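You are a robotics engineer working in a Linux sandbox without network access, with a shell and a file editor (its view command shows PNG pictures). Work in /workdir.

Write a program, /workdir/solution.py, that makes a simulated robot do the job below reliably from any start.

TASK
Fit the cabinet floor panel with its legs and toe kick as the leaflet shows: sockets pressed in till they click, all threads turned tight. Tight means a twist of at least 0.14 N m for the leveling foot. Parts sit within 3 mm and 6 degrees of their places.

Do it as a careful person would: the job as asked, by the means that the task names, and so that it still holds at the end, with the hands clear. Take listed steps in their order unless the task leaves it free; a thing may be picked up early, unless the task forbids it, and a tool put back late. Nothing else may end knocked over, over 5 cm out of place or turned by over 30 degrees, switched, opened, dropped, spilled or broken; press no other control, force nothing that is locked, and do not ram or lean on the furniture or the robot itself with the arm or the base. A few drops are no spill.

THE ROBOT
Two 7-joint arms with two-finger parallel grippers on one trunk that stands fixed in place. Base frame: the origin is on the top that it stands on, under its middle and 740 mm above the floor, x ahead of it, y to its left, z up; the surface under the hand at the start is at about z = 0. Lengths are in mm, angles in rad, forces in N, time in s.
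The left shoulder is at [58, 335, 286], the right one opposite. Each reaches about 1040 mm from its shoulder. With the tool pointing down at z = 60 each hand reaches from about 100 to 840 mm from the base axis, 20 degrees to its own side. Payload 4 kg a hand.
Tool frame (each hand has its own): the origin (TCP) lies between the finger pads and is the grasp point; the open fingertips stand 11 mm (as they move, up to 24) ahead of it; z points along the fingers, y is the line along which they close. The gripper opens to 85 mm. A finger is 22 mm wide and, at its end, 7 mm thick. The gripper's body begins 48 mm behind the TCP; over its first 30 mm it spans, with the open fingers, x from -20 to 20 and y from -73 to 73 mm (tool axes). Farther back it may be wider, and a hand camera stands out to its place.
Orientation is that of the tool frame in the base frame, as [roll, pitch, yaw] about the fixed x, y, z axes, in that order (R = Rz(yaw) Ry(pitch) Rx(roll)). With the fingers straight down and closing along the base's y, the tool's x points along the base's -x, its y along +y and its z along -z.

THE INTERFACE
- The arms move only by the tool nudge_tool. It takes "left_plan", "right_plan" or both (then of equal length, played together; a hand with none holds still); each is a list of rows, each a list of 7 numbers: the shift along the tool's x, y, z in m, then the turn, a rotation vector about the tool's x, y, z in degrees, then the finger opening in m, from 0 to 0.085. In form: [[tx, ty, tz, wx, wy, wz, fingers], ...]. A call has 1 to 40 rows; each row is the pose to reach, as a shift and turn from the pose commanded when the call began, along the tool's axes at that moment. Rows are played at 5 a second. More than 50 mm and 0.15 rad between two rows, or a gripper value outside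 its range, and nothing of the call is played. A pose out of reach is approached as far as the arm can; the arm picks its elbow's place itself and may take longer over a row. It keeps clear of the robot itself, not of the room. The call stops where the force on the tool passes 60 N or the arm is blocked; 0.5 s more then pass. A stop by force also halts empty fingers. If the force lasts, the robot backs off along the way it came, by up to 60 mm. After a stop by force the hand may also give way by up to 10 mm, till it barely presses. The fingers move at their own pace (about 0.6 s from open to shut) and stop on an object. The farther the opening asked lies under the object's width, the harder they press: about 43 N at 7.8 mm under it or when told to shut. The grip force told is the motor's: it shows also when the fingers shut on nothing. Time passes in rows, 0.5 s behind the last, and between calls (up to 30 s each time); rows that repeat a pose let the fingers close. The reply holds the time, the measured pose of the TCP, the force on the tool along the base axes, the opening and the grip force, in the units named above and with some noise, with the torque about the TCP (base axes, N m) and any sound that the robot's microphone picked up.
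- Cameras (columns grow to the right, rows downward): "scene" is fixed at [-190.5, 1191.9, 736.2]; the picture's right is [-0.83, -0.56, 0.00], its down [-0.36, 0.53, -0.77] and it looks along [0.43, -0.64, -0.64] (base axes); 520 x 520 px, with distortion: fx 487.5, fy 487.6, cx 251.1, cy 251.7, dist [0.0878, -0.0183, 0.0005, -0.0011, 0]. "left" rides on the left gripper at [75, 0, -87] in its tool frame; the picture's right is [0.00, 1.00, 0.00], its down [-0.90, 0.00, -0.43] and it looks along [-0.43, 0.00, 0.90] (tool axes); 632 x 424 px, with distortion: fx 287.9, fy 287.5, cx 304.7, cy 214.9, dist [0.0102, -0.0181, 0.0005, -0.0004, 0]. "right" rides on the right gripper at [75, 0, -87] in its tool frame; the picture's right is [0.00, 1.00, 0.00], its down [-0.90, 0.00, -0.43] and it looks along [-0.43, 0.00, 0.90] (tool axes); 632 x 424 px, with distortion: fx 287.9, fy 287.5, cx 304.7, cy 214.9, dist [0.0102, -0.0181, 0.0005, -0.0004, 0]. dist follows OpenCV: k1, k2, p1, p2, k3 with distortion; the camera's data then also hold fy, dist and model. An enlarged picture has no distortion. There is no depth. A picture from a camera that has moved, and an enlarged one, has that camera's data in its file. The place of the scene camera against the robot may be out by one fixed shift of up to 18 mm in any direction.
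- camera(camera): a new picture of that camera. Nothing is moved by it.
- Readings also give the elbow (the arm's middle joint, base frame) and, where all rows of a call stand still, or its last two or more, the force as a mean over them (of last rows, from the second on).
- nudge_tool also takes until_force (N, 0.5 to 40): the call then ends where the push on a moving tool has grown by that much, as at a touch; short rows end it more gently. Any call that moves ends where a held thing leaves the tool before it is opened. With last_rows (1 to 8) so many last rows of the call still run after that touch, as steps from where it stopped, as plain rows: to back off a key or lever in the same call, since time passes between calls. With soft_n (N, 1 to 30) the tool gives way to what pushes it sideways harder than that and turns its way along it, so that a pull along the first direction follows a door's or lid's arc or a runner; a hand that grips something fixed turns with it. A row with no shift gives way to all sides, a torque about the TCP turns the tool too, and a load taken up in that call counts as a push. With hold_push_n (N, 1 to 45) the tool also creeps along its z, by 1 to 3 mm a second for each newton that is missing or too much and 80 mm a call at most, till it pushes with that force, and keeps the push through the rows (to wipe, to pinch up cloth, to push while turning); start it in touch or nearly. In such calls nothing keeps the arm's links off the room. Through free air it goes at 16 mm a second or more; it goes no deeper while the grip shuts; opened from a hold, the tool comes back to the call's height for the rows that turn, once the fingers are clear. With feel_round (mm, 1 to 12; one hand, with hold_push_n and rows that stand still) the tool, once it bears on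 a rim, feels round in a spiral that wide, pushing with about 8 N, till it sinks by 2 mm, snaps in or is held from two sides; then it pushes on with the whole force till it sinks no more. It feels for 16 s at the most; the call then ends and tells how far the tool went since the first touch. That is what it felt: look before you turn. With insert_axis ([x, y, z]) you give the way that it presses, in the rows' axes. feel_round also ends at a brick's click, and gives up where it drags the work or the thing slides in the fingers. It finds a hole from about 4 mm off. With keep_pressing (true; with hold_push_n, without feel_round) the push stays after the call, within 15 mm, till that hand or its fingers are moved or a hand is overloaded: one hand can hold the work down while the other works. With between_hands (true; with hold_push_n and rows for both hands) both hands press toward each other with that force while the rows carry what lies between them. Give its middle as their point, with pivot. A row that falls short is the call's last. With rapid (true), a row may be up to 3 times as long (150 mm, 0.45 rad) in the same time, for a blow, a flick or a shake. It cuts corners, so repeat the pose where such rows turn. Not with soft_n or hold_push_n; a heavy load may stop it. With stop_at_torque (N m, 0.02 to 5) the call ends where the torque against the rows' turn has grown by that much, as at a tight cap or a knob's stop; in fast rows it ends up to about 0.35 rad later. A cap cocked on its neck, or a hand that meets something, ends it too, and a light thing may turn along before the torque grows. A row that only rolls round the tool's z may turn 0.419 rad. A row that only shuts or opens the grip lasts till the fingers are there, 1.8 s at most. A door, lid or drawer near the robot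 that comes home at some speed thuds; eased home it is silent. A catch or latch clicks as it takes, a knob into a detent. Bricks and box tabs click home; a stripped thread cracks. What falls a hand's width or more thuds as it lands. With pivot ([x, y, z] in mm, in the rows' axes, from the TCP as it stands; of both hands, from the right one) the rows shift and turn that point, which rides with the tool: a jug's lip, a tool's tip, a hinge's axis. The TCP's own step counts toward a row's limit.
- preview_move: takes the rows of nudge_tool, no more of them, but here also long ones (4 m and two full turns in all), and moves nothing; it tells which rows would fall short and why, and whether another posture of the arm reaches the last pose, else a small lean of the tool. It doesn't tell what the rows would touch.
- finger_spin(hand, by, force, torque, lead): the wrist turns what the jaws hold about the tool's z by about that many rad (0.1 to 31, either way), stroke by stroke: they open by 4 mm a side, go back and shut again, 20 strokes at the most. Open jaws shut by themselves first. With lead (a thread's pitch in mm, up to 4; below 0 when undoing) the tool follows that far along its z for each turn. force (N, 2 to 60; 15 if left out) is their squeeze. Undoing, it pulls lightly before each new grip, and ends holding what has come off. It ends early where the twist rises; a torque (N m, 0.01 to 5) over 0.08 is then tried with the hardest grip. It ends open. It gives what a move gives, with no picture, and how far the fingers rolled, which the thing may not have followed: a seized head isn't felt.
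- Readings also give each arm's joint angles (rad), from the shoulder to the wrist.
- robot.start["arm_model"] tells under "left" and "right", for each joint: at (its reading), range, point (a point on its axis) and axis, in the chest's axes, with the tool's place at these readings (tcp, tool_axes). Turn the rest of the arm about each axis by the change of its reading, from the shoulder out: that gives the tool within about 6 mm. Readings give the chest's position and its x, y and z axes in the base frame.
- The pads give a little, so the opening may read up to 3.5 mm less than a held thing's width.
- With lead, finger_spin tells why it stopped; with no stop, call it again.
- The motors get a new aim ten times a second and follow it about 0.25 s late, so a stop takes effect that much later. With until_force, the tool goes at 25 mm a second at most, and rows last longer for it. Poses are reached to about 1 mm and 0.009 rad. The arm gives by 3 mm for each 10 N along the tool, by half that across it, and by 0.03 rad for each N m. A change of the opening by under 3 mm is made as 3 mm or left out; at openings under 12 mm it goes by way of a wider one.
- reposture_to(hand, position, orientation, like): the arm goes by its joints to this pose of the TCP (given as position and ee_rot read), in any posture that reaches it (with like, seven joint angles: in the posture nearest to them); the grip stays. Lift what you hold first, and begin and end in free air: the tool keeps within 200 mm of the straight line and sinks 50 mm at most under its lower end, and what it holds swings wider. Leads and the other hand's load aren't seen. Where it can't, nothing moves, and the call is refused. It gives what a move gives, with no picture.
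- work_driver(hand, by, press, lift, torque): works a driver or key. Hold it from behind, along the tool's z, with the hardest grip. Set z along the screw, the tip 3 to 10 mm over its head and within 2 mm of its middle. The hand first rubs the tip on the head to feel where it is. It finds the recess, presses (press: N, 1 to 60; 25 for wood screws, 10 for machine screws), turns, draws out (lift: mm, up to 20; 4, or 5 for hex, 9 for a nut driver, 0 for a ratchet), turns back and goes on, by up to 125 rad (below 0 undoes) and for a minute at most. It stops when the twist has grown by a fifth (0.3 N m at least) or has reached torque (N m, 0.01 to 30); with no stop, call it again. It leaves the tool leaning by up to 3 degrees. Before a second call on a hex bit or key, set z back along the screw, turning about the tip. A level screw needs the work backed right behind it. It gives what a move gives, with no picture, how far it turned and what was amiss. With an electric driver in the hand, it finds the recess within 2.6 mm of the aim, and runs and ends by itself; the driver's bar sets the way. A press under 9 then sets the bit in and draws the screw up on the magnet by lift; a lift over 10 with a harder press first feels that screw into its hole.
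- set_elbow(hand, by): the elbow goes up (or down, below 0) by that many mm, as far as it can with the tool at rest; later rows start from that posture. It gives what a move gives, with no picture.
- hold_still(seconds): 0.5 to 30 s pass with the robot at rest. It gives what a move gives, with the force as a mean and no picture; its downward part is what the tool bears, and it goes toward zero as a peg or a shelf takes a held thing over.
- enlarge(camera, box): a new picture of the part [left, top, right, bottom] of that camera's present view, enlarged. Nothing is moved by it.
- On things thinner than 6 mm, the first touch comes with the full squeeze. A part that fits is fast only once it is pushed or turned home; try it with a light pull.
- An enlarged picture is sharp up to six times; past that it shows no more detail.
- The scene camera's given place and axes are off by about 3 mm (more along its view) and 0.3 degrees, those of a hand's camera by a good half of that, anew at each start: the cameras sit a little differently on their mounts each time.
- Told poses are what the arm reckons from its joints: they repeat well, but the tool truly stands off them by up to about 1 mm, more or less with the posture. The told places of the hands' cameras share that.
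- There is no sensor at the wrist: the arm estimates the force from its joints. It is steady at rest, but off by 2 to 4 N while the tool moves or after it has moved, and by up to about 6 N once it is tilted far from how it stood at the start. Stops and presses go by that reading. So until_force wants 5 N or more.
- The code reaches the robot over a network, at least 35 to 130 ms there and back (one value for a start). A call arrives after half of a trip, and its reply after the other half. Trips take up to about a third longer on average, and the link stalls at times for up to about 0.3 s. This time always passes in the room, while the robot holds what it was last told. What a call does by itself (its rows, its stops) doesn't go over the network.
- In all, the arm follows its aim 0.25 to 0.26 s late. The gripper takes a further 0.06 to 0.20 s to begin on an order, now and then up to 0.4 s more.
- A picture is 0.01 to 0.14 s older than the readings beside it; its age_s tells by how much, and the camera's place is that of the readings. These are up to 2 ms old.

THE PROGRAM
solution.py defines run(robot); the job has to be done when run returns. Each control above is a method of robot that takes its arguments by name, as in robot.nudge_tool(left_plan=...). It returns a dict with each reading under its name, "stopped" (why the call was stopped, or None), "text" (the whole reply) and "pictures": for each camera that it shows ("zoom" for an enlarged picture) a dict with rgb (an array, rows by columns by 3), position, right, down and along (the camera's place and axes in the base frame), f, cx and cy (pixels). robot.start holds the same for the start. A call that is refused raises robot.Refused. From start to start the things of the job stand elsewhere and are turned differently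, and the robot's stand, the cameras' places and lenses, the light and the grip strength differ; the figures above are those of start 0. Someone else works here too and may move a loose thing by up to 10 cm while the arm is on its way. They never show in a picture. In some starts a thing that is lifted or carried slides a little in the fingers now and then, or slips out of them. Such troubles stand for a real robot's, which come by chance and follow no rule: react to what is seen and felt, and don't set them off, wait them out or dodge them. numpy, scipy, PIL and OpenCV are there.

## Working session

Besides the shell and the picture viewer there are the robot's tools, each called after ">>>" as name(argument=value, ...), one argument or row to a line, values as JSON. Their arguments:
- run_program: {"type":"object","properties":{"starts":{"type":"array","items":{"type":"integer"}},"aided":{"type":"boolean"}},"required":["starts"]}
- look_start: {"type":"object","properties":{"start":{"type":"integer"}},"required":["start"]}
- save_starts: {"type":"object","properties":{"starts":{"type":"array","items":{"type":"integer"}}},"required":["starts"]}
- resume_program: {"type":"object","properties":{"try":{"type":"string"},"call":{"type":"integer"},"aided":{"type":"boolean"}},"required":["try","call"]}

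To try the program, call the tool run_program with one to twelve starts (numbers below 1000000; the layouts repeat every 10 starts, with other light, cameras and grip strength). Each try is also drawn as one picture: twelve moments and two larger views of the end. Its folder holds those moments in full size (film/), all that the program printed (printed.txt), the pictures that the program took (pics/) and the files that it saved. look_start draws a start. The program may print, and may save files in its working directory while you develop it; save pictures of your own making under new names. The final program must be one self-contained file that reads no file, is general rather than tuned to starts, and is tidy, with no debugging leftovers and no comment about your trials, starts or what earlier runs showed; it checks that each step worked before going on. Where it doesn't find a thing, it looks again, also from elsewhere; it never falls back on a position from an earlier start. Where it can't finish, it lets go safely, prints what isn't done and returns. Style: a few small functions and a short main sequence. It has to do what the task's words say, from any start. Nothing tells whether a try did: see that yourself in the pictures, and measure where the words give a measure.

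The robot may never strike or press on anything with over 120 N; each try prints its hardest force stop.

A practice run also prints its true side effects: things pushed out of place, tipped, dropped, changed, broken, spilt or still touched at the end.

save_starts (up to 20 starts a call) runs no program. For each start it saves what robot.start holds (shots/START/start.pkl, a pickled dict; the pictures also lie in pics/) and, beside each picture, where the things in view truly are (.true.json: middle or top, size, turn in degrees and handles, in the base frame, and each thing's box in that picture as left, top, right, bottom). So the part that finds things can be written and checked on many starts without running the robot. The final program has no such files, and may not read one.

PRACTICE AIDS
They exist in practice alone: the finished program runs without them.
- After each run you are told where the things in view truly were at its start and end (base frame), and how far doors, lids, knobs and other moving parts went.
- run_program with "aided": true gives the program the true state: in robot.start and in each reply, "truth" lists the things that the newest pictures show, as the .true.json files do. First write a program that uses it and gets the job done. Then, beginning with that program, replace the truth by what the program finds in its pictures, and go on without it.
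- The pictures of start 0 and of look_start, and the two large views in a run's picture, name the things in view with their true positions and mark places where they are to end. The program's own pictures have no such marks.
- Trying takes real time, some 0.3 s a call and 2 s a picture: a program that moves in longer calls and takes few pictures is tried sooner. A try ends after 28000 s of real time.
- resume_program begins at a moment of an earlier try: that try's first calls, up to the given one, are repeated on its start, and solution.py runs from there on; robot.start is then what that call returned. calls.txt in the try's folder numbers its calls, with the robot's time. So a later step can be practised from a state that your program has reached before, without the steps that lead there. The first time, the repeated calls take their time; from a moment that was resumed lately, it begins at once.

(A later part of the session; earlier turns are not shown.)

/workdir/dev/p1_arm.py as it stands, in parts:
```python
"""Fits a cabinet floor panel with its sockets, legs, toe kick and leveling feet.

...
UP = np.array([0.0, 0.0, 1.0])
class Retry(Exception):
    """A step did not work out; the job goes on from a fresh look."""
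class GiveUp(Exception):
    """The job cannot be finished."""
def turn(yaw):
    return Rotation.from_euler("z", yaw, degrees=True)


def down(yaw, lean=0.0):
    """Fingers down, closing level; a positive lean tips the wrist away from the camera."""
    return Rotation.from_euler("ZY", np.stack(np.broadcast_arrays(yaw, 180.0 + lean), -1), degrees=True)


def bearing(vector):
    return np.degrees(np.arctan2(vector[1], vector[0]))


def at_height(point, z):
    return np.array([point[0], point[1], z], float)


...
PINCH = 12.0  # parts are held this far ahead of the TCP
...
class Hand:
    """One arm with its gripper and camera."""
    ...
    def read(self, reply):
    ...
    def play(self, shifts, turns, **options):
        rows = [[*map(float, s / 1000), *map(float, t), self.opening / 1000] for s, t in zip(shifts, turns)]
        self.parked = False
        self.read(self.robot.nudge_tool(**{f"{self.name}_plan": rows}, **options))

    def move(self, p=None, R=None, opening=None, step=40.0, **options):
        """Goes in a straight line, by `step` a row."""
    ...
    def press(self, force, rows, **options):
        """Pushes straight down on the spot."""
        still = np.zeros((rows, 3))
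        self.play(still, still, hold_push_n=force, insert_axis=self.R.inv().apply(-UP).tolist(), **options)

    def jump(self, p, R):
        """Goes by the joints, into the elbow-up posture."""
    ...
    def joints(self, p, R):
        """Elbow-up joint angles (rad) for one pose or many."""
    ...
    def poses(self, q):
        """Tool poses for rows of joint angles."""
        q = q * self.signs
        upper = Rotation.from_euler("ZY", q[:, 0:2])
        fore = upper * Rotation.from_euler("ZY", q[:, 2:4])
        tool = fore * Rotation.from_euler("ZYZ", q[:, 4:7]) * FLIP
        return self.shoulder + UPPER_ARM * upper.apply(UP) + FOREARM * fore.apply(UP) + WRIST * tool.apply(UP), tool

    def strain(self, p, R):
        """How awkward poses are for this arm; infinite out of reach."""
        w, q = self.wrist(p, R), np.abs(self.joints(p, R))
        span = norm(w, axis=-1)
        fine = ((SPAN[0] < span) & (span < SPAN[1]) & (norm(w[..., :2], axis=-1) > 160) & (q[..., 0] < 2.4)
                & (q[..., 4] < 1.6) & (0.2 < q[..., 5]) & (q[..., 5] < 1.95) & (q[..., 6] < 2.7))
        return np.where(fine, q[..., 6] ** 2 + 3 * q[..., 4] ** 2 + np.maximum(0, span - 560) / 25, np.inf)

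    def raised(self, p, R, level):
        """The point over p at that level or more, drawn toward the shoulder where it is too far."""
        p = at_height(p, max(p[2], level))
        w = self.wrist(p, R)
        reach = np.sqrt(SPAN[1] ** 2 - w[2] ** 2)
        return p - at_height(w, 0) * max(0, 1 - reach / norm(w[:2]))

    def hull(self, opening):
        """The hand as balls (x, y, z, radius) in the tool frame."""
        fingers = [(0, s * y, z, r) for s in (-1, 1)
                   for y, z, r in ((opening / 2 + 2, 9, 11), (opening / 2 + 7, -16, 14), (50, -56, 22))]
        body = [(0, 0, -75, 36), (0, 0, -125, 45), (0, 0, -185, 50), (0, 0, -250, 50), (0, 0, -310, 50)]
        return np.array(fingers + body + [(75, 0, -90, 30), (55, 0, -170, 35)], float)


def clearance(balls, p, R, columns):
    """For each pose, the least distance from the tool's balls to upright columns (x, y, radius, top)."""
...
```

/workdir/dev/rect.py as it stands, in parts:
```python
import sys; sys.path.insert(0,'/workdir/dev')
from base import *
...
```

```bash
cd /workdir && cat > dev/p2_parts.py <<'E'


# ---------------------------------------------------------------- the parts

@dataclass(frozen=True)
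class Kind:
    """A round part, standing upright."""
    name: str
    profile: tuple  # (height, radius) from the bottom up
    hold: float  # the height at which it is gripped
    width: float  # its width there
    rim: float  # the height of its bottom when it stands on the rim of its place
    seat: float  # and when it has dropped in
    order: int  # how many parts lie under it


SOCKET = Kind("socket", ((0, 17.5), (12, 17.5), (12, 28), (18, 28), (18, 19.3), (41, 19.3)), 31, 38.5, 19, 8, 0)
LEG = Kind("leg", ((0, 12.7), (24, 12.7), (24, 16), (77, 16), (77, 10), (93, 10)), 63, 32, 49, 25, 1)
FOOT = Kind("foot", ((0, 16), (20, 16), (20, 25), (32, 25)), 25, 50, 118, 113, 2)
KINDS = (SOCKET, LEG, FOOT)

# The panel's y runs from its front to its back; the first two holes are the front ones.
PANEL_TOP = 19.0
HOLES = np.array([[-105.0, -66, 0], [105, -66, 0], [-105, 76, 0], [105, 76, 0]])
HOLE_RADIUS = 17.7
STACK = ((18, 19), (28, 49), (22, 118), (26, 146))  # radius and top over a hole with 0 to 3 parts
FOOT_TRAVEL, FOOT_TOP, PITCH = 14.0, 131.5, 3.5

# The toe kick's x runs along the board, its y toward the clips.
KICK_SIZE = np.array([300.0, 12, 92])
CLIPS = np.array([[-105.0, 38, 0], [105, 38, 0]])
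KICK_IN_STAND, KICK_HOLD = 6.0, 62.0


@dataclass(eq=False)
class Placed:
    """Where a thing stands: the middle of its underside, and how it is turned."""
    p: np.ndarray
    yaw: float = 0.0
    kind: Kind = None

    def point(self, local):
        return self.p + turn(self.yaw).apply(local)


def columns(points, radius, top):
    points = np.reshape(points, (-1, 3))
    return np.column_stack([points[:, :2], np.broadcast_to(radius, len(points)), np.broadcast_to(top, len(points))])


ROBOT_COLUMNS = np.array([[60.0, 330, 50, 340], [60, -330, 50, 340], [0, 0, 62, 700]])
KICK_EDGE = np.linspace([-145, 0, 0], [145, 0, 0], 15)


@dataclass
class Job:
    """What is known of the work top."""
    hands: list
    panel: Placed = None
    kick: Placed = None
    loose: list = field(default_factory=list)
    leaflets: np.ndarray = None  # as columns
    stacks: list = field(default_factory=lambda: [0] * 4)  # how many parts each hole has
    tight: set = field(default_factory=set)
    kick_fitted: bool = False

    def hole(self, index):
        return self.panel.point(HOLES[index])

    def kick_place(self):
        return Placed(self.panel.point([0, HOLES[0, 1] - CLIPS[0, 1], PANEL_TOP]), self.panel.yaw)

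    def obstacles(self, *leave_out):
        """All that stands up, as columns; parts and hole numbers can be left out."""
        found = [ROBOT_COLUMNS]
        if self.panel is None:
            return ROBOT_COLUMNS
        found.append(self.leaflets)
        found += [columns(part.p, max(r for _, r in part.kind.profile), part.p[2] + part.kind.profile[-1][0])
                  for part in self.loose if part not in leave_out]
        found += [columns(self.hole(i), *STACK[n]) for i, n in enumerate(self.stacks) if n and i not in leave_out]
        if self.kick not in leave_out:
            kick = self.kick_place() if self.kick_fitted else self.kick
            top = kick.p[2] + KICK_SIZE[2]
            found += [columns(kick.point(KICK_EDGE), 8, top), columns(kick.point(CLIPS), 21, top - 40)]
        return np.vstack(found)
E
cat > dev/p4_plan.py <<'E'


# ---------------------------------------------------------------- planning

YAWS = np.arange(-180.0, 180.0, 15.0)
LEANS = (0, -8, 8, -16, 16, -24, 24, -33)
STROKES = ((0, 80), (-8, 55), (8, 50), (-16, 45), (16, 40))  # lean and half the angle of a screwing stroke
TIPS_OPENING, TIPS_AHEAD, TIP_HALF_WIDTH = 26.0, 23.3, 11.0


@dataclass
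class Grasp:
    """A way to hold a thing at one place."""
    cost: float
    hand: Hand
    yaw: float
    lean: float

    @property
    def R(self):
        return down(self.yaw, self.lean)

    def tcp(self, pinch):
        return pinch - PINCH * self.R.apply(UP)


def pinch_height(kind, lean):
    """A leaning finger's corner reaches lower, so it takes a socket higher up, clear of the flange."""
    return kind.hold + (0.11 * abs(lean) if kind is SOCKET else 0)


def view_for_picking(p, R):
    return p - 160 * R.apply(UP)


def view_for_placing(p, R, lean):
    """Over p, so that the camera sees the place past what is held."""
    toward_camera = np.cross(R.apply([0, 1, 0]), -UP)
    return p + 120 * UP - (2 * lean + 12) * toward_camera


def crowding(room):
    return np.where(room > 3, np.maximum(0, 35 - room) ** 2 / 20, np.inf)


def best_grasp(hand, pinch, lean, yaws, opening, obstacles, placing):
    """The yaw that leaves the arm easiest and the hand the most room."""
    R = down(yaws, lean)
    p = pinch - PINCH * R.apply(UP)
    view = view_for_placing(p, R, lean) if placing else view_for_picking(p, R)
    cost = np.maximum(hand.strain(p, R), hand.strain(view, R)) + 0.4 * abs(lean) + 1.5 * hand.parked
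    if np.isfinite(cost).any():
        cost += crowding(np.minimum(*(clearance(hand.hull(opening), at, R, obstacles) for at in (p, view))))
    return Grasp(cost.min(), hand, yaws[cost.argmin()], lean)


def grasps(job, kind, point, bottom, leave_out, placing):
    """The best grasp of a part at that place for each hand and lean."""
    obstacles = job.obstacles(*leave_out)
    opening = kind.width + (10 if placing else 26)
    return [best_grasp(hand, at_height(point, bottom + pinch_height(kind, lean)), lean, YAWS, opening, obstacles, placing)
            for hand in job.hands for lean in LEANS]


def best_pair(takes, puts):
    """The cheapest two grasps with the same hand and lean; only a measured camera may guide a placing."""
    pairs = [(take.cost + put.cost + (np.inf if put.hand.camera_shift is None else 0), take, put)
             for take, put in zip(takes, puts)]
    return min(pairs, key=lambda pair: pair[0])


def plan_part(job, kind):
    """The part and hole to do next, with both grasps; the hole is None if the part needs a new grip first."""
    parts = [part for part in job.loose if part.kind is kind]
    holes = [i for i, n in enumerate(job.stacks) if n == kind.order]
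    if not parts:
        raise Retry(f"no {kind.name} is in sight")
    takes = [grasps(job, kind, part.p, part.p[2], [part], False) for part in parts]
    puts = [grasps(job, kind, job.hole(i), kind.seat, [i], True) for i in holes]
    pairs = [[best_pair(take, put) for put in puts] for take in takes]
    costs = np.minimum([[pair[0] for pair in row] for row in pairs], 1e3)
    a, b = min(zip(*linear_sum_assignment(costs)), key=lambda ab: costs[ab])
    cost, take, put = pairs[a][b]
    if cost < 1e3:
        return parts[a], take, holes[b], put
    rests = grasps(job, kind, job.panel.p, PANEL_TOP, [], True)
    take, put = min(zip(takes[a], rests), key=lambda pair: pair[0].cost + pair[1].cost)
    if np.isinf(take.cost + put.cost):
        raise GiveUp(f"a {kind.name} is out of reach")
    return parts[a], take, None, put


def plan_kick(job):
    place, obstacles = job.kick_place(), job.obstacles(job.kick)
    ways = [(hand, lean, flip) for hand in job.hands for lean in LEANS for flip in (0, 180)]
    takes, puts = ([best_grasp(hand, at.p + KICK_HOLD * UP, lean, np.array([at.yaw + flip]), 40, obstacles, placing)
                    for hand, lean, flip in ways] for at, placing in ((job.kick, False), (place, True)))
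    cost, take, put = best_pair(takes, puts)
    if np.isinf(cost):
        raise GiveUp("the toe kick is out of reach")
    return take, put


def fingertips(lean):
    """The point in the tool frame with which the fingertips bear on a level face."""
    return np.array([TIP_HALF_WIDTH * np.sign(lean), 0, TIPS_AHEAD])


def plan_strokes(job, hole):
    """The grasp at the start of a screwing stroke, and the stroke's angle."""
    top, obstacles, ways = at_height(job.hole(hole), FOOT_TOP), job.obstacles(hole), []
    for hand in job.hands:
        middle = bearing(top - hand.shoulder) + 180
        for lean, half in STROKES:
            R = down(middle + np.linspace(-half, half, 9), lean)
            p = top - R.apply(fingertips(lean))
            cost = np.maximum(hand.strain(p, R), hand.strain(p + 60 * UP, R)).max() + abs(lean) + 5 * hand.parked
            cost += crowding(clearance(hand.hull(TIPS_OPENING), p, R, obstacles).min() + 10)
            ways.append((Grasp(cost, hand, middle + half, lean), 2 * half))
    start, stroke = min(ways, key=lambda way: way[0].cost)
    if np.isinf(start.cost):
        raise GiveUp("a foot cannot be turned where it is")
    return start, stroke


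def travel(job, hand, p, R, *leave_out):
    """Takes the hand to a pose in free air, as low as clears all on the way, with the other hand aside."""
    for other in job.hands:
        if other is not hand and not other.parked:
            park(job, other)
    go_round(job, hand, p, R, leave_out)


def go_round(job, hand, p, R, leave_out=()):
    obstacles = job.obstacles(*leave_out)[len(ROBOT_COLUMNS):] if job.panel else columns(hand.p, 400, 270)
    balls = hand.hull(85) if hand.load is None else np.vstack([hand.hull(85), hand.load])
    for level in (0, 200, 240, 280, 320, 360, 400):
        start, end = hand.raised(hand.p, hand.R, level), hand.raised(p, R, level)
        arc = np.linspace(hand.q + hand.joints(start, hand.R) - hand.joints(hand.p, hand.R), hand.joints(end, R), 40)
        if clearance(balls, *hand.poses(arc), obstacles).min() > 25:
            break
    if norm(start - hand.p) > 5:
        hand.move(start)
    hand.jump(end, R)
    if norm(p - end) > 5:
        hand.move(p, R)


def park(job, hand):
    go_round(job, hand, np.array([130.0, 740 * hand.side, 380]), down(-100 * hand.side))
    hand.parked = True
E
cat > dev/p5_job.py <<'E'


# ---------------------------------------------------------------- the steps

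def feel_down(hand, p, R, force=7):
    """Sinks slowly toward p; tells whether something was touched on the way."""
    hand.move(p, R, step=5, until_force=force)
    return hand.stopped is not None


def let_go(hand, opening):
    """Takes the weight off what is held or pressed, opens and rises clear."""
    hand.load = None
    if hand.push > 5:
        hand.move(hand.p + (hand.push - 2) / 2.8 * UP)
    hand.move(opening=opening)
    hand.move(hand.p + 60 * UP)


def grip(job, grasp, thing, hold, width, find):
    """Goes to a thing, looking at it from afar and from near, and shuts the fingers on it."""
    hand, R, planned = grasp.hand, grasp.R, thing.p.copy()
    travel(job, hand, view_for_picking(grasp.tcp(thing.p + hold * UP), R), R)
    hand.move(opening=width + 26)
    for way_back in (50, 10):
        find(look(hand), thing)
        if norm(thing.p - planned) > 15:
            raise Retry("a part has been moved")
        R = grasp.R if thing.kind else turn((thing.yaw - grasp.yaw + 90) % 180 - 90) * grasp.R
        p = thing.p + hold * UP - PINCH * R.apply(UP)
        if way_back > 10:
            hand.move(p - way_back * R.apply(UP), R, step=25)
    if feel_down(hand, p, R, force=12):
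        raise Retry("the fingers met something on the way to a part")
    hand.move(opening=max(0, width - 12))
    if abs(hand.gap - width + 1) > 3.5:
        raise Retry("the fingers did not shut on the part")


def carry(hand, points, radius):
    """Notes what the hand now holds, and lifts it."""
    local = hand.R.inv().apply(points - hand.p)
    hand.load = np.column_stack([local, np.full(len(local), radius)])
    hand.move(hand.p + 70 * UP, step=25)


def pick(job, part, grasp):
    kind = part.kind
    grip(job, grasp, part, pinch_height(kind, grasp.lean), kind.width, find_part)
    job.loose.remove(part)
    radius = max(r for _, r in kind.profile)
    carry(grasp.hand, part.p[None] + radius * UP, radius)


def set_down(job, kind, grasp):
    """Stands the held part on the middle of the panel, to be gripped anew."""
    hand, R = grasp.hand, grasp.R
    p = grasp.tcp(job.panel.p + (PANEL_TOP + pinch_height(kind, grasp.lean)) * UP)
    travel(job, hand, view_for_placing(p, R, grasp.lean), R)
    hand.move(p + 25 * UP, R, step=25)
    feel_down(hand, p - 10 * UP, R)
    job.loose.append(Placed(job.panel.p + PANEL_TOP * UP, kind=kind))
    let_go(hand, kind.width + 20)


def insert(job, kind, hole, grasp):
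    """Lowers the held part into its place, feeling round for it if it lands on the rim."""
    hand, R = grasp.hand, grasp.R
    lift = grasp.tcp(pinch_height(kind, grasp.lean) * UP)
    travel(job, hand, view_for_placing(at_height(job.hole(hole), kind.seat) + lift, R, grasp.lean), R)
    picture = look(hand)
    check_held(picture, hand, kind, grasp)
    target = find_place(picture, job, hole)
    hand.move(at_height(target, kind.rim + 45) + lift, R, step=30)
    hand.move(at_height(target, kind.rim + 12) + lift, R, step=20)
    feel_down(hand, at_height(target, kind.seat - 6) + lift, R)
    if hand.p[2] - lift[2] > kind.rim - 2.5:
        hand.press(10, 3, feel_round=4)
    if hand.p[2] - lift[2] > kind.rim - 2.5:
        raise Retry(f"a {kind.name} did not go into its place")
    if kind is SOCKET:
        click_home(hand)
    let_go(hand, kind.width + 14)
    job.stacks[hole] += 1


def click_home(hand):
    hand.press(45, 10)
    if "snap" not in hand.text:
        raise Retry("a socket did not click")


def fit_kick(job):
    take, put = plan_kick(job)
    hand = take.hand
    grip(job, take, job.kick, KICK_HOLD, KICK_SIZE[1], find_kick)
    carry(hand, job.kick.point(np.vstack([KICK_EDGE + 8 * UP, CLIPS + 55 * UP])), 10)
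    pinch = job.kick_place().p + KICK_HOLD * UP
    travel(job, hand, view_for_placing(put.tcp(pinch), put.R, put.lean), put.R, job.kick)
    look(hand)
    p, R = put.tcp(pinch), put.R
    hand.move(p + 100 * UP, R, step=25)
    hand.move(p + 72 * UP, R, step=20)
    feel_down(hand, p - 6 * UP, R, force=10)
    if hand.p[2] > p[2] + 4:
        raise Retry("the toe kick did not slide down")
    let_go(hand, 36)
    job.kick_fitted = True


def screw_stroke(hand, start, angle, axis, force):
    """Presses the fingertips on the foot and turns it; lifts them and turns back. Gives the foot's top."""
    tips = fingertips(start.lean)
    downward = start.R.inv().apply(-UP)
    share = np.linspace(0, 1, int(np.ceil(angle / 8)) + 1)[:, None]
    hand.play(0 * share * UP, np.maximum(0, share) * angle * downward, hold_push_n=force,
              insert_axis=downward.tolist(), pivot=tips.tolist())
    top = (hand.p + hand.R.apply(tips))[2]
    for _ in range(2):
        if hand.push > 4:
            hand.move(hand.p + (hand.push / 2.6 + 4) * UP)
    hand.play(0 * share[1:] * UP, -share[1:] * angle * downward, pivot=tips.tolist())
    hand.move(at_height(axis, top) - start.R.apply(tips), start.R)
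    return top


def tighten(job, hole):
    """Screws a foot down. The leg is loose in its socket, so only the push keeps it from turning along."""
    start, angle = plan_strokes(job, hole)
    hand, R = start.hand, start.R
    axis = job.hole(hole)
    p = at_height(axis, FOOT_TOP) - R.apply(fingertips(start.lean))
    travel(job, hand, p + 75 * UP, R, hole)
    look(hand)
    hand.move(p + (FOOT_TRAVEL + 12) * UP, R, opening=TIPS_OPENING, step=20)
    if not feel_down(hand, p - 4 * UP, R):
        raise Retry("no foot is on the leg")
    lead = PITCH * angle / 360
    tops = []
    while len(tops) < 3 or tops[-3] - tops[-1] > 1.4 * lead:
        tops.append(screw_stroke(hand, start, angle, axis, 15))
    tops.append(screw_stroke(hand, start, angle, axis, 45))
    hand.move(hand.p + 60 * UP)
    if abs(tops[-1] - FOOT_TOP) > 3:
        raise Retry("a foot did not run down its thread")
    job.tight.add(hole)


def next_step(job):
    """Does the next thing in the leaflet's order; tells whether there was one."""
    level = min(job.stacks)
    loose_feet = [i for i, n in enumerate(job.stacks) if n == 3 and i not in job.tight]
    if level == 2 and not job.kick_fitted:
        fit_kick(job)
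    elif loose_feet:
        tighten(job, loose_feet[0])
    elif level < 3:
        part, take, hole, put = plan_part(job, KINDS[level])
        pick(job, part, take)
        if hole is None:
            set_down(job, part.kind, put)
        else:
            insert(job, part.kind, hole, put)
    else:
        return False
    return True


def run(robot):
    job = Job([Hand(robot, "right"), Hand(robot, "left")])
    survey(job)
    while next_step(job):
        pass
    for hand in job.hands:
        if not hand.parked:
            park(job, hand)
E
cat > dev/p3_stub.py <<'E'


# ---- aided stand-in for the perception, which also collects pictures
import pickle, time
np.set_printoptions(precision=1, suppress=True, linewidth=200)
NAMES = {'leg socket': SOCKET, 'cabinet leg': LEG, 'leveling foot': FOOT}
COUNT = [0]
def look(hand, tag=''):
    import inspect
    r = hand.robot.camera(camera=hand.name)
    pic = r['pictures'][hand.name]; pic['truth'] = r['truth']
    pic.update(tcp=hand.p.copy(), R=hand.R.as_matrix(), gap=hand.gap, hand=hand.name, load=hand.load, tag=tag or inspect.stack()[1].function)
    COUNT[0] += 1
    pickle.dump(pic, open(f'd{COUNT[0]:03d}_{pic["tag"]}.pkl', 'wb'))
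    return pic
def bottom(t): return np.array([*t['centre'][:2], t['foot_top_z'][0]], float)
def kick_of(t):
    return Placed(bottom(t) - turn(t['yaw']).apply([0, 24.3, 0]), t['yaw'])
def survey(job):
    seen = {}
    for hand in job.hands:
        hand.move(hand.raised(hand.p, hand.R, 380))
    for hand in job.hands:
        ys = (-105, -345, -585, -825) if hand.name == 'right' else (135, 375, 615, 855)
        for y in ys:
            yaw = 90
            if hand.name == 'left' and y > 300: yaw, y = -90, y - 30
            travel(job, hand, np.array([330., y, 400]), down(yaw))
            for t in look(hand, 'survey')['truth']: seen[t['name'], tuple(t['centre'])] = t
    job.leaflets = np.zeros((0, 4))
    for (n, c), t in seen.items():
        if n in NAMES: job.loose.append(Placed(bottom(t), kind=NAMES[n]))
        elif n == 'cabinet floor panel': job.panel = Placed(bottom(t), t['yaw'])
        elif n == 'toe kick': job.kick = kick_of(t)
        elif n == 'leaflet':
            g = np.array([[c[0] - 96 + x, c[1] + y, 10, min(265, 15 + 1.8 * x)] for x in range(5, 190, 20) for y in range(-200, 201, 20)])
            job.leaflets = np.vstack([job.leaflets, g])
    print('found', [(p.kind.name, p.p[:2]) for p in job.loose], job.panel, job.kick, [c for n, c in seen if n == 'leaflet'])
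    for hand in job.hands[::-1]:
        az = bearing(job.panel.p - hand.shoulder)
        p = hand.raised(job.panel.p, down(0), 240)
        if norm((p - job.panel.p)[:2]) < 170:
            for yaw in (az + 90, az - 90):
                travel(job, hand, p, down(yaw)); look(hand, 'calib')
            hand.camera_shift = np.zeros(3)
def find_part(pic, part):
    c = [t for t in pic['truth'] if NAMES.get(t['name']) is part.kind and t['foot_top_z'][0] < 22]
    t = min(c, key=lambda t: norm(bottom(t) - part.p))
    if norm(bottom(t) - part.p) > 2 or t['tilt']: print('   !! part moved', t['name'], part.p, bottom(t), t['tilt'])
    part.p = bottom(t)
def find_kick(pic, kick):
    k = kick_of([t for t in pic['truth'] if t['name'] == 'toe kick'][0]); kick.p, kick.yaw = k.p, k.yaw
def find_place(pic, job, hole):
    t = [t for t in pic['truth'] if t['name'] == 'cabinet floor panel'][0]
    if norm(bottom(t) - job.panel.p) > 2: print('   !! panel moved', job.panel.p, bottom(t))
    job.panel = Placed(bottom(t), t['yaw'])
    c = [t for t in pic['truth'] if t['name'] in NAMES and norm(bottom(t)[:2] - job.hole(hole)[:2]) < 6 and t['foot_top_z'][0] < 30]
    return bottom(c[0]) if c else job.hole(hole)
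def check_held(pic, hand, kind, grasp):
    want = hand.p + PINCH * hand.R.apply(UP) - pinch_height(kind, grasp.lean) * UP
    c = [t for t in pic['truth'] if NAMES.get(t['name']) is kind]
    t = min(c, key=lambda t: norm(bottom(t) - want))
    print('   held', kind.name, 'off', turn(-grasp.yaw).apply(bottom(t) - want), 'tilt', t['tilt'], 'gap', hand.gap)
E
cat > dev/p9_log.py <<'E'


# ---- logging for development
import time as _time
np.set_printoptions(precision=1, suppress=True, linewidth=200)
_T0 = _time.time()
_NOW = [0]
_read = Hand.read
def _logged_read(self, reply):
    import inspect
    _NOW[0] = reply['time']
    try:
        _read(self, reply)
    finally:
        who = [f.function for f in inspect.stack(0)[1:5] if f.function not in ('play', '_w')]
        extra = [l[:110] for l in reply.get('text', '').split('\n') if l and not l.startswith(('left', 'right', 'chest', 'time'))]
        open('moves.txt', 'a').write(f"{reply['time']:7.1f} {self.name[0]} {'<'.join(who):40s} p{self.p} F{np.array(reply[self.name + '_wrist_force'])} gap {self.gap} {reply[self.name + '_grip_force']} q{self.q} ez {reply[self.name + '_elbow'][2]:.0f} {extra}\n")
Hand.read = _logged_read
def _wrap(name, show):
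    f = globals()[name]
    def _w(*a, **k):
        r = f(*a, **k)
        print(f'[{_NOW[0]:.0f}s {_time.time() - _T0:.0f}r]', name, show(a, r), flush=True)
        return r
    globals()[name] = _w
_g = lambda g: f'{g.hand.name} yaw {g.yaw:.0f} lean {g.lean} cost {g.cost:.1f}'
_wrap('plan_part', lambda a, r: f'{r[0].kind.name} {r[0].p} {_g(r[1])} -> {r[2]} {_g(r[3])}')
_wrap('plan_kick', lambda a, r: f'{_g(r[0])} -> {_g(r[1])}')
_wrap('plan_strokes', lambda a, r: f'{_g(r[0])} {r[1]}')
E
cat dev/p1_arm.py dev/p2_parts.py dev/p3_stub.py dev/p4_plan.py dev/p5_job.py dev/p9_log.py > solution.py
cat > dev/offplan.py <<'E'
import sys, json, pickle, time; sys.path.insert(0,'/workdir')
src=''.join(open(f'/workdir/dev/{f}').read() for f in ('p1_arm.py','p2_parts.py','p3_stub.py','p4_plan.py','p5_job.py'))
exec(src)
_g = lambda g: f'{g.hand.name} yaw {g.yaw:.0f} lean {g.lean} cost {g.cost:.1f}'
for s in range(10):
    seen={}
    for k in (s,s+10):
        for c in ('scene','left','right'):
            for t in json.load(open(f'/workdir/shots/{k}/pics/000_{c}.true.json'))['things']: seen[t['name'],tuple(t['centre'])]=t
    class R: start=pickle.load(open(f'/workdir/shots/{s}/start.pkl','rb'))
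    job=Job([Hand(R,'right'),Hand(R,'left')]); job.leaflets=np.zeros((0,4))
    for (n, c), t in seen.items():
        if n in NAMES: job.loose.append(Placed(bottom(t), kind=NAMES[n]))
        elif n == 'cabinet floor panel': job.panel = Placed(bottom(t), t['yaw'])
        elif n == 'toe kick': job.kick = kick_of(t)
        elif n == 'leaflet':
            g = np.array([[c[0] - 96 + x, c[1] + y, 10, min(265, 15 + 1.8 * x)] for x in range(5, 190, 20) for y in range(-200, 201, 20)])
            job.leaflets = np.vstack([job.leaflets, g])
    for h in job.hands:
        if norm((h.raised(job.panel.p, down(0), 240) - job.panel.p)[:2]) < 170: h.camera_shift=np.zeros(3)
    print('== start',s); t0=time.time()
    def use(h):
        for o in job.hands: o.parked = o is not h
    for kind in KINDS:
        if kind is FOOT:
            a,b=plan_kick(job); print('  kick',_g(a),'->',_g(b)); job.kick_fitted=True; use(a.hand)
        for i in range(4):
            try: part,a,hole,b=plan_part(job,kind)
            except Exception as e: print('  ',repr(e)); job.stacks=[kind.order+1]*4; break
            use(a.hand)
            msg=''
            job.loose.remove(part)
            if hole is not None:
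                job.stacks[hole]+=1
                if kind is FOOT: g,ang=plan_strokes(job,hole); msg=f'| {_g(g)} {ang}'; use(g.hand)
            print('  ',kind.name,part.p[:2],_g(a),'->',hole,_g(b),msg)
    print('  time',time.time()-t0)
E
python dev/offplan.py
```

```text
== start 0
   socket [ 40. 790.] left yaw -90 lean 0 cost 0.0 -> 3 left yaw -165 lean 0 cost 0.0 
   socket [229. 904.] left yaw -120 lean 0 cost 3.2 -> 2 left yaw 105 lean 0 cost 4.8 
   socket [328. 919.] left yaw -120 lean 0 cost 5.0 -> 0 left yaw 120 lean 0 cost 5.4 
   socket [543. 790.] left yaw -45 lean -24 cost 23.9 -> 1 left yaw -150 lean -24 cost 9.6 
   leg [394. 165.] left yaw 150 lean 0 cost 0.0 -> 3 left yaw -165 lean 0 cost 0.0 
   leg [340. 286.] left yaw 165 lean 0 cost 0.0 -> 0 left yaw -105 lean 0 cost 0.0 
   leg [424. 575.] left yaw -15 lean 0 cost 6.2 -> 2 left yaw -135 lean 0 cost 0.0 
   leg [254. 306.] left yaw -180 lean -16 cost 6.4 -> 1 left yaw -150 lean -16 cost 6.4 
  kick left yaw 0 lean -8 cost 38.1 -> left yaw -88 lean -8 cost 6.5
   foot [ 52. 605.] left yaw -30 lean 0 cost 1.0 -> 2 left yaw -135 lean 0 cost 0.0 | left yaw 309 lean 0 cost 1.9 160
   foot [426. 247.] left yaw 105 lean 0 cost 1.2 -> 3 left yaw -165 lean 0 cost 0.0 | left yaw 281 lean 0 cost 1.9 160
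   foot [531. 202.] left yaw 165 lean 0 cost 0.0 -> 0 left yaw -180 lean 0 cost 2.1 | left yaw 328 lean 0 cost 1.9 160
   foot [218. 210.] left yaw 150 lean -16 cost 6.4 -> 1 left yaw -180 lean -16 cost 7.1 | left yaw 271 lean -8 cost 8.5 110
  time 4.523214101791382
== start 1
   socket [283. 470.] left yaw -150 lean 0 cost 0.0 -> 3 left yaw 135 lean 0 cost 0.0 
   socket [456. 446.] left yaw -180 lean 0 cost 0.1 -> 1 left yaw 120 lean 0 cost 0.0 
   socket [569. 337.] left yaw -120 lean 0 cost 1.3 -> 2 left yaw 105 lean 0 cost 1.0 
   socket [170. 432.] left yaw -135 lean -24 cost 9.6 -> 0 left yaw 120 lean -24 cost 9.7 
   leg [ 382. -270.] right yaw -165 lean 0 cost 1.5 -> 1 right yaw -120 lean 0 cost 1.5 
   leg [ 564. -250.] right yaw 120 lean 0 cost 1.9 -> 0 right yaw -120 lean 0 cost 2.1 
   leg [ 210. -259.] left yaw 105 lean 0 cost 5.5 -> 2 left yaw 150 lean 0 cost 1.5 
   leg [125.  48.] left yaw -180 lean -8 cost 4.4 -> 3 left yaw 135 lean -8 cost 4.6 
  kick left yaw 180 lean 0 cost 0.2 -> left yaw 88 lean 0 cost 0.5
   foot [ 126. -186.] left yaw 120 lean 0 cost 0.4 -> 3 left yaw 135 lean 0 cost 0.2 | left yaw 216 lean 0 cost 1.9 160
   foot [ 301. -180.] left yaw 120 lean 0 cost 1.8 -> 2 left yaw 165 lean 0 cost 0.0 | left yaw 240 lean 0 cost 1.9 160
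   foot [113. -50.] left yaw 135 lean -8 cost 3.5 -> 1 left yaw -180 lean -8 cost 4.5 | left yaw 202 lean 0 cost 1.9 160
   foot [ 444. -147.] left yaw 15 lean 0 cost 7.6 -> 0 left yaw -180 lean 0 cost 1.0 | left yaw 229 lean 0 cost 1.9 160
  time 6.458472967147827
== start 2
   socket [420. 385.] left yaw -150 lean 0 cost 0.1 -> 1 left yaw 135 lean 0 cost 0.2 
   socket [381. 296.] left yaw -180 lean 0 cost 0.0 -> 0 left yaw 105 lean 0 cost 0.4 
   socket [481. 290.] left yaw -135 lean 0 cost 0.8 -> 2 left yaw 105 lean 0 cost 0.7 
   socket [176. 344.] right yaw 165 lean -8 cost 13.5 -> 3 right yaw -150 lean -8 cost 4.7 
   leg [ 339. -395.] right yaw 165 lean 0 cost 0.0 -> 1 right yaw -135 lean 0 cost 0.0 
   leg [ 148. -111.] left yaw 135 lean 0 cost 2.4 -> 0 left yaw 135 lean 0 cost 1.5 
   leg [471.  27.] left yaw 15 lean 0 cost 5.6 -> 2 left yaw 150 lean 0 cost 0.0 
   Retry('no leg is in sight')
  kick left yaw 180 lean 8 cost 14.7 -> left yaw 89 lean 8 cost 3.7
   foot [ 324. -263.] right yaw -165 lean 0 cost 1.5 -> 1 right yaw -180 lean 0 cost 2.8 | right yaw 309 lean 0 cost 1.9 160
   foot [ 457. -276.] right yaw -105 lean 0 cost 1.4 -> 3 right yaw -150 lean 0 cost 0.0 | right yaw 293 lean 0 cost 1.9 160
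   foot [ 418. -376.] right yaw -180 lean 0 cost 0.0 -> 0 right yaw -180 lean 0 cost 1.9 | right yaw 326 lean 0 cost 1.9 160
   foot [ 191. -335.] left yaw 135 lean 0 cost 8.7 -> 2 left yaw 150 lean 0 cost 1.5 | left yaw 225 lean 0 cost 1.9 160
  time 6.214847803115845
== start 3
   socket [387. 312.] left yaw -180 lean 0 cost 0.0 -> 0 left yaw 120 lean 0 cost 0.1 
   socket [572. 312.] left yaw -180 lean 0 cost 0.0 -> 1 left yaw 90 lean 0 cost 0.2 
   socket [280. 283.] left yaw -150 lean -8 cost 3.5 -> 2 left yaw 120 lean -8 cost 3.4 
   socket [168. 335.] right yaw -180 lean -8 cost 13.4 -> 3 right yaw -120 lean -8 cost 5.3 
   leg [ 371. -223.] right yaw -165 lean 0 cost 0.0 -> 3 right yaw -150 lean 0 cost 0.0 
   leg [ 541. -335.] right yaw -165 lean 0 cost 0.1 -> 0 right yaw -120 lean 0 cost 0.0 
   leg [ 453. -227.] right yaw 135 lean 0 cost 1.1 -> 1 right yaw -135 lean 0 cost 0.0 
   leg [ 202. -213.] left yaw 105 lean 0 cost 3.8 -> 2 left yaw 150 lean 0 cost 1.5 
  kick left yaw 180 lean 0 cost 2.6 -> left yaw 91 lean 0 cost 0.3
   foot [156.  10.] left yaw 60 lean 0 cost 1.3 -> 0 left yaw -180 lean 0 cost 1.2 | left yaw 214 lean 0 cost 1.9 160
   foot [ 390. -349.] right yaw -180 lean 0 cost 1.5 -> 3 right yaw -150 lean 0 cost 1.5 | right yaw 288 lean 0 cost 1.9 160
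   foot [ 314. -348.] right yaw 150 lean -8 cost 3.3 -> 1 right yaw -180 lean -8 cost 4.0 | right yaw 300 lean 0 cost 1.9 160
   foot [ 268. -271.] left yaw 105 lean 0 cost 6.0 -> 2 left yaw 150 lean 0 cost 1.5 | left yaw 227 lean 0 cost 1.9 160
  time 5.4079430103302
== start 4
   socket [355. 360.] left yaw -180 lean 0 cost 0.0 -> 0 left yaw 135 lean 0 cost 0.0 
   socket [458. 360.] left yaw -135 lean 0 cost 0.5 -> 2 left yaw 135 lean 0 cost 0.0 
   socket [432. 279.] left yaw -90 lean 0 cost 3.1 -> 1 left yaw 120 lean 0 cost 0.2 
   socket [113. 194.] right yaw -15 lean 0 cost 4.0 -> 3 right yaw -135 lean 0 cost 1.6 
   leg [ 478. -369.] right yaw -180 lean 0 cost 0.0 -> 3 right yaw -150 lean 0 cost 0.0 
   leg [ 105. -179.] left yaw 30 lean 0 cost 3.3 -> 2 left yaw 150 lean 0 cost 1.5 
   leg [ 180. -160.] left yaw 105 lean 0 cost 0.3 -> 1 left yaw 120 lean 0 cost 0.9 
   leg [ 156. -276.] left yaw -165 lean -8 cost 9.8 -> 0 left yaw 135 lean -8 cost 3.2 
  kick left yaw 180 lean 0 cost 0.2 -> left yaw 97 lean 0 cost 0.1
   foot [ 402. -303.] right yaw -180 lean 0 cost 1.5 -> 3 right yaw -150 lean 0 cost 1.5 | right yaw 287 lean 0 cost 1.9 160
   foot [ 325. -290.] right yaw 135 lean 0 cost 0.9 -> 1 right yaw -165 lean 0 cost 1.8 | right yaw 296 lean 0 cost 1.9 160
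   foot [ 328. -381.] right yaw 165 lean 0 cost 0.0 -> 0 right yaw -165 lean 0 cost 2.4 | right yaw 321 lean 0 cost 1.9 160
   foot [ 222. -280.] left yaw 105 lean 0 cost 5.8 -> 2 left yaw 150 lean 0 cost 1.5 | left yaw 224 lean 0 cost 1.9 160
  time 5.115086317062378
== start 5
   socket [542. 308.] left yaw -180 lean 0 cost 0.0 -> 2 left yaw 135 lean 0 cost 0.0 
   socket [334. 338.] left yaw -180 lean 0 cost 0.0 -> 1 left yaw 120 lean 0 cost 0.1 
   socket [145. -18.] left yaw 135 lean 0 cost 0.3 -> 0 left yaw 120 lean 0 cost 0.0 
   socket [177. 322.] right yaw -180 lean -8 cost 12.6 -> 3 right yaw -120 lean -8 cost 5.0 
   leg [ 337. -308.] right yaw 165 lean 0 cost 0.2 -> 2 right yaw -135 lean 0 cost 0.0 
   leg [ 434. -253.] right yaw 150 lean 0 cost 0.6 -> 0 right yaw -120 lean 0 cost 0.0 
   leg [ 261. -305.] right yaw -180 lean -8 cost 3.2 -> 3 right yaw -150 lean -8 cost 3.2 
   leg [ 202. -374.] left yaw 60 lean 8 cost 12.0 -> 1 left yaw 120 lean 8 cost 4.7 
  kick left yaw 180 lean 0 cost 0.2 -> left yaw 90 lean 0 cost 0.2
   foot [  65. -160.] left yaw 45 lean 0 cost 0.6 -> 0 left yaw -180 lean 0 cost 1.4 | left yaw 207 lean 0 cost 1.9 160
   foot [ 155. -151.] left yaw 15 lean 0 cost 2.3 -> 2 left yaw 135 lean 0 cost 0.0 | left yaw 221 lean 0 cost 1.9 160
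   foot [ 367. -376.] right yaw 165 lean 0 cost 1.5 -> 3 right yaw -150 lean 0 cost 1.5 | right yaw 285 lean 0 cost 1.9 160
   foot [ 530. -335.] right yaw -165 lean 0 cost 0.1 -> 1 right yaw -180 lean 0 cost 0.9 | right yaw 298 lean 0 cost 1.9 160
  time 5.075564622879028
== start 6
   socket [504. 534.] left yaw -150 lean 0 cost 0.0 -> 3 left yaw 150 lean 0 cost 0.0 
   socket [401. 594.] left yaw -135 lean 0 cost 0.0 -> 1 left yaw 120 lean 0 cost 0.0 
   socket [278. 516.] left yaw -135 lean 0 cost 0.0 -> 2 left yaw 90 lean 0 cost 2.4 
   socket [397. 479.] left yaw -90 lean -16 cost 7.2 -> 0 left yaw 105 lean -16 cost 7.4 
   leg [244.   2.] left yaw 120 lean 0 cost 0.0 -> 3 left yaw 150 lean 0 cost 0.0 
   leg [328. -39.] left yaw 120 lean 0 cost 0.0 -> 2 left yaw 135 lean 0 cost 0.6 
   leg [430. -32.] left yaw 135 lean 0 cost 0.7 -> 1 left yaw 135 lean 0 cost 0.0 
   Retry('no leg is in sight')
  kick left yaw 180 lean -8 cost 21.1 -> left yaw 89 lean -8 cost 7.0
   foot [ 249. -139.] left yaw 105 lean 0 cost 0.0 -> 3 left yaw 150 lean 0 cost 0.0 | left yaw 226 lean 0 cost 1.9 160
   foot [ 103. -162.] left yaw 105 lean 0 cost 0.1 -> 2 left yaw -180 lean 0 cost 0.0 | left yaw 256 lean 0 cost 1.9 160
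   foot [ 592. -103.] right yaw 105 lean -8 cost 9.2 -> 1 right yaw -180 lean -8 cost 6.7 | right yaw 324 lean 0 cost 1.9 160
   foot [108.  14.] left yaw 165 lean -16 cost 10.8 -> 0 left yaw -180 lean -16 cost 8.3 | left yaw 253 lean 0 cost 1.9 160
  time 4.643519878387451
== start 7
   socket [316. 580.] left yaw -135 lean 0 cost 0.0 -> 3 left yaw 135 lean 0 cost 0.0 
   socket [252. 492.] left yaw -120 lean -8 cost 3.3 -> 1 left yaw 105 lean -8 cost 3.3 
   socket [580. 446.] left yaw -90 lean -8 cost 6.0 -> 2 left yaw 150 lean -8 cost 3.4 
   socket [102. 514.] left yaw -105 lean -16 cost 6.4 -> 0 left yaw 150 lean -16 cost 6.4 
   leg [152.  98.] left yaw 105 lean 0 cost 0.0 -> 2 left yaw 165 lean 0 cost 0.0 
   leg [189. -29.] left yaw 135 lean 0 cost 0.5 -> 3 left yaw 135 lean 0 cost 0.0 
   leg [ 469. -136.] right yaw -150 lean 0 cost 1.5 -> 1 right yaw -120 lean 0 cost 1.5 
   leg [104. -35.] left yaw 150 lean -16 cost 8.4 -> 0 left yaw 150 lean -16 cost 7.9 
  kick left yaw 180 lean -8 cost 12.2 -> left yaw 91 lean -8 cost 6.8
   foot [229. -97.] left yaw 105 lean 0 cost 0.0 -> 3 left yaw 135 lean 0 cost 0.0 | left yaw 222 lean 0 cost 1.9 160
   foot [400. -82.] left yaw 135 lean 0 cost 0.7 -> 0 left yaw -180 lean 0 cost 0.6 | left yaw 243 lean 0 cost 1.9 160
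   foot [ 566. -118.] left yaw 105 lean 0 cost 6.4 -> 2 left yaw 165 lean 0 cost 0.0 | left yaw 250 lean 0 cost 1.9 160
   Retry('no foot is in sight')
  time 4.367105722427368
== start 8
   socket [411. 779.] left yaw -135 lean 0 cost 2.1 -> 3 left yaw 165 lean 0 cost 0.0 
   socket [548. 740.] left yaw -135 lean 0 cost 4.7 -> 2 left yaw -150 lean 0 cost 0.0 
   socket [139. 682.] left yaw -30 lean -8 cost 4.3 -> 0 left yaw 150 lean -8 cost 4.1 
   socket [229. 697.] left yaw -75 lean -16 cost 6.7 -> 1 left yaw -165 lean -16 cost 6.6 
   leg [403.  17.] left yaw 135 lean 0 cost 0.0 -> 2 left yaw -150 lean 0 cost 0.0 
   leg [254. 163.] left yaw 135 lean 0 cost 0.0 -> 3 left yaw 165 lean 0 cost 0.0 
   leg [596.  47.] left yaw 135 lean 0 cost 4.0 -> 0 left yaw -135 lean 0 cost 0.0 
   leg [570. 117.] left yaw 90 lean -8 cost 16.1 -> 1 left yaw 165 lean -8 cost 3.2 Traceback (most recent call last):
  File "/workdir/dev/offplan.py", line 26, in <module>
    a,b=plan_kick(job); print('  kick',_g(a),'->',_g(b)); job.kick_fitted=True; use(a.hand)
        ~~~~~~~~~^^^^^
  File "<string>", line 407, in plan_kick
GiveUp: the toe kick is out of reach
```

```bash
cd /workdir && python - <<'E'
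import re
def sub(f,a,b):
    s=open(f).read(); assert a in s,(f,a); open(f,'w').write(s.replace(a,b))
sub('dev/p1_arm.py','[(75, 0, -90, 30), (55, 0, -170, 35)]','[(80, 0, -98, 28), (55, 0, -170, 35)]')
sub('dev/p2_parts.py','STACK = ((18, 19), (28, 49), (22, 118), (26, 146))  # radius and top over a hole with 0 to 3 parts\n','')
sub('dev/p2_parts.py','KICK_IN_STAND, KICK_HOLD = 6.0, 62.0','KICK_IN_STAND, KICK_HOLD = 6.0, 72.0')
sub('dev/p2_parts.py','[[60.0, 330, 50, 340], [60, -330, 50, 340], [0, 0, 62, 700]]','[[60.0, 330, 48, 700], [60, -330, 48, 700], [0, 0, 62, 700]]')
sub('dev/p2_parts.py','''        found += [columns(part.p, max(r for _, r in part.kind.profile), part.p[2] + part.kind.profile[-1][0])
                  for part in self.loose if part not in leave_out]
        found += [columns(self.hole(i), *STACK[n]) for i, n in enumerate(self.stacks) if n and i not in leave_out]
''','''        parts = [(part.kind, part.p) for part in self.loose if part not in leave_out]
        parts += [(kind, at_height(self.hole(i), kind.seat))
                  for i, n in enumerate(self.stacks) if i not in leave_out for kind in KINDS[:n]]
        found += [columns(p, radius, p[2] + top) for kind, p in parts for top, radius in kind.profile[1::2]]
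''')
sub('dev/p4_plan.py','for hand in job.hands for lean in LEANS for flip','for hand in job.hands for lean in LEANS[:-1] for flip')
E
python dev/offplan.py | grep "kick\|==\|lean -[123]"
```

```text
== start 0
   socket [543. 790.] left yaw -45 lean -24 cost 23.9 -> 1 left yaw -150 lean -24 cost 9.6 
   leg [254. 306.] left yaw -180 lean -16 cost 6.4 -> 1 left yaw -150 lean -16 cost 6.4 
  kick left yaw 0 lean -8 cost 11.4 -> left yaw -88 lean -8 cost 3.3
   foot [218. 210.] left yaw 150 lean -16 cost 6.4 -> 1 left yaw -180 lean -16 cost 7.1 | left yaw 271 lean -8 cost 8.5 110
== start 1
   socket [170. 432.] left yaw -135 lean -24 cost 9.6 -> 0 left yaw 120 lean -24 cost 9.7 
  kick left yaw 180 lean 0 cost 0.0 -> left yaw 88 lean 0 cost 0.5
== start 2
  kick left yaw 180 lean 0 cost 2.2 -> left yaw 89 lean 0 cost 0.2
== start 3
  kick left yaw 180 lean 0 cost 0.2 -> left yaw 91 lean 0 cost 0.3
== start 4
  kick left yaw 180 lean 0 cost 0.2 -> left yaw 97 lean 0 cost 0.1
== start 5
  kick left yaw 180 lean 0 cost 0.2 -> left yaw 90 lean 0 cost 0.2
== start 6
   socket [397. 479.] left yaw -90 lean -16 cost 7.2 -> 0 left yaw 105 lean -16 cost 7.4 
  kick left yaw 180 lean -8 cost 3.9 -> left yaw 89 lean -8 cost 3.8
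   foot [108.  14.] left yaw 165 lean -16 cost 10.8 -> 0 left yaw -180 lean -16 cost 8.3 | left yaw 253 lean 0 cost 1.9 160
== start 7
   socket [102. 514.] left yaw -105 lean -16 cost 6.4 -> 0 left yaw 150 lean -16 cost 6.4 
   leg [104. -35.] left yaw 150 lean -16 cost 8.4 -> 0 left yaw 165 lean -16 cost 7.9 
  kick left yaw 180 lean 0 cost 0.0 -> left yaw 91 lean 0 cost 0.6
== start 8
   socket [139. 682.] left yaw -105 lean -16 cost 6.4 -> 1 left yaw 150 lean -16 cost 6.4 
  kick left yaw 180 lean -24 cost 11.2 -> left yaw -93 lean -24 cost 17.5
== start 9
   socket [152. 357.] left yaw -165 lean -33 cost 14.7 -> 2 left yaw 45 lean -33 cost 17.2 
  kick left yaw 180 lean 0 cost 0.2 -> left yaw 87 lean 0 cost 0.3
```

```bash
cd /workdir && cat > dev/build.sh <<'E'
#!/bin/bash
cd /workdir
case $1 in
 stub) cat dev/p1_arm.py dev/p2_parts.py dev/p3_stub.py dev/p4_plan.py dev/p5_job.py dev/p9_log.py > solution.py;;
 dev) cat dev/p1_arm.py dev/p2_parts.py dev/p3_see.py dev/p4_plan.py dev/p5_job.py dev/p9_log.py > solution.py;;
 final) cat dev/p1_arm.py dev/p2_parts.py dev/p3_see.py dev/p4_plan.py dev/p5_job.py > solution.py;;
esac
python -c "import ast;ast.parse(open('solution.py').read())" && wc -l solution.py
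E
chmod +x dev/build.sh; dev/build.sh stub
```

```text
663 solution.py
```

>>> run_program(
  starts=[3],
  aided=true,
)

```text
start 3: the program crashed; ended at 137 s after 55 calls; force stops 0; side effects: none; picture: runs/020_start3/film.png
truly, at the start (base frame, mm): cabinet floor panel middle [364.0, -22.0, 10.0], turned -89.0 degrees; cabinet leg middle [453.0, -227.0, 47.0], turned 119.0 degrees; cabinet leg middle [371.0, -223.0, 47.0], turned -89.0 degrees; cabinet leg middle [541.0, -335.0, 47.0], turned -61.0 degrees; toe kick middle [350.0, 199.0, 52.0], turned 0.0 degrees; leg socket middle [280.0, 283.0, 21.0], turned 103.0 degrees; leg socket middle [387.0, 312.0, 21.0], turned -177.0 degrees; leveling foot middle [268.0, -271.0, 16.0], turned -94.0 degrees; leg socket middle [168.0, 335.0, 21.0], turned -147.0 degrees; leveling foot middle [314.0, -348.0, 16.0], turned 84.0 degrees; leg socket middle [572.0, 312.0, 21.0], turned -94.0 degrees; leveling foot middle [390.0, -349.0, 16.0], turned -103.0 degrees; leaflet middle [604.0, -30.0, 133.0], turned -90.0 degrees; bumper tin middle [425.0, 485.0, 10.0], turned -90.0 degrees; wax carton middle [357.0, 485.0, 9.0], turned -88.0 degrees; pin carton middle [290.0, 485.0, 10.0], turned -94.0 degrees
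truly, at the end (base frame, mm): cabinet floor panel middle [364.0, -22.0, 10.0], turned -89.0 degrees; cabinet leg middle [453.0, -227.0, 47.0], turned 119.0 degrees; cabinet leg middle [371.0, -223.0, 47.0], turned -89.0 degrees; cabinet leg middle [541.0, -335.0, 47.0], turned -61.0 degrees; cabinet leg middle [202.0, -213.0, 47.0], turned -81.0 degrees; toe kick middle [350.0, 199.0, 52.0], turned 0.0 degrees; leg socket middle [280.0, 283.0, 21.0], turned 103.0 degrees; leg socket middle [296.0, 82.0, 29.0], turned 126.0 degrees; leveling foot middle [268.0, -271.0, 16.0], turned -94.0 degrees; leg socket middle [168.0, 335.0, 21.0], turned -147.0 degrees; leveling foot middle [314.0, -348.0, 16.0], turned 84.0 degrees; leg socket middle [628.0, 301.0, 21.0], turned -94.0 degrees; leveling foot middle [390.0, -349.0, 16.0], turned -103.0 degrees; bumper tin middle [425.0, 485.0, 10.0], turned -90.0 degrees; wax carton middle [357.0, 485.0, 9.0], turned -88.0 degrees; leaflet middle [604.0, 615.0, 133.0], turned -90.0 degrees
truly, parts that move: teal box right side turns from 90 (shut) to 0 (open) degrees: 0 at the start, 0 to 0 on the way, 0 at the end; teal box right back ear turns from 90 (shut) to 0 (open) degrees: 0 at the start, 0 to 0 on the way, 0 at the end; teal box lid turns from 90 (shut) to 0 (open) degrees: 0 at the start, 0 to 0 on the way, 0 at the end; teal box front wall turns from 90 (shut) to 0 (open) degrees: -0 at the start, -0 to -0 on the way, -0 at the end; teal box right lid wing turns from 90 (shut) to 0 (open) degrees: 0 at the start, 0 to 0 on the way, 0 at the end; teal box left lid wing turns from 90 (shut) to 0 (open) degrees: 0 at the start, 0 to 0 on the way, 0 at the end; teal box left back ear turns from 90 (shut) to 0 (open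) degrees: 0 at the start, 0 to 0 on the way, 0 at the end
found [('leg', array([ 453., -227.])), ('leg', array([ 371., -223.])), ('leg', array([ 541., -335.])), ('leg', array([ 202., -213.])), ('socket', array([280., 283.])), ('foot', array([156.,  10.])), ('socket', array([387., 312.])), ('foot', array([ 268., -271.])), ('socket', array([168., 335.])), ('foot', array([ 314., -348.])), ('socket', array([572., 312.])), ('foot', array([ 390., -349.]))] Placed(p=array([364., -22.,   0.]), yaw=-89.0, kind=None) Placed(p=array([350. , 174.7,   6. ]), yaw=0.0, kind=None) [(604.0, -890.0, 133.0)]
[95s 73r] plan_part socket [387. 312.   0.] left yaw -180 lean 0 cost 1.5 -> 0 left yaw 120 lean 0 cost 1.6
   held socket off [ 0.1  0.5 -0. ] tilt 0 gap 38.8
[130s 101r] plan_part socket [572. 312.   0.] left yaw -180 lean 0 cost 0.0 -> 1 left yaw 120 lean 0 cost 0.0
   !! part moved leg socket [572. 312.   0.] [628. 301.   0.] 0
Traceback (most recent call last):
  File "solution.py", line 630, in run
    while next_step(job):
          ~~~~~~~~~^^^^^
  File "solution.py", line 617, in next_step
    pick(job, part, take)
    ~~~~^^^^^^^^^^^^^^^^^
  File "solution.py", line 507, in pick
    grip(job, grasp, part, pinch_height(kind, grasp.lean), kind.width, find_part)
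    ~~~~^^^^^^^^^^^^^^^^^^^^^^^^^^^^^^^^^^^^^^^^^^^^^^^^^^^^^^^^^^^^^^^^^^^^^^^^^
  File "solution.py", line 486, in grip
    raise Retry("a part has been moved")
<run_path>.Retry: a part has been moved
```

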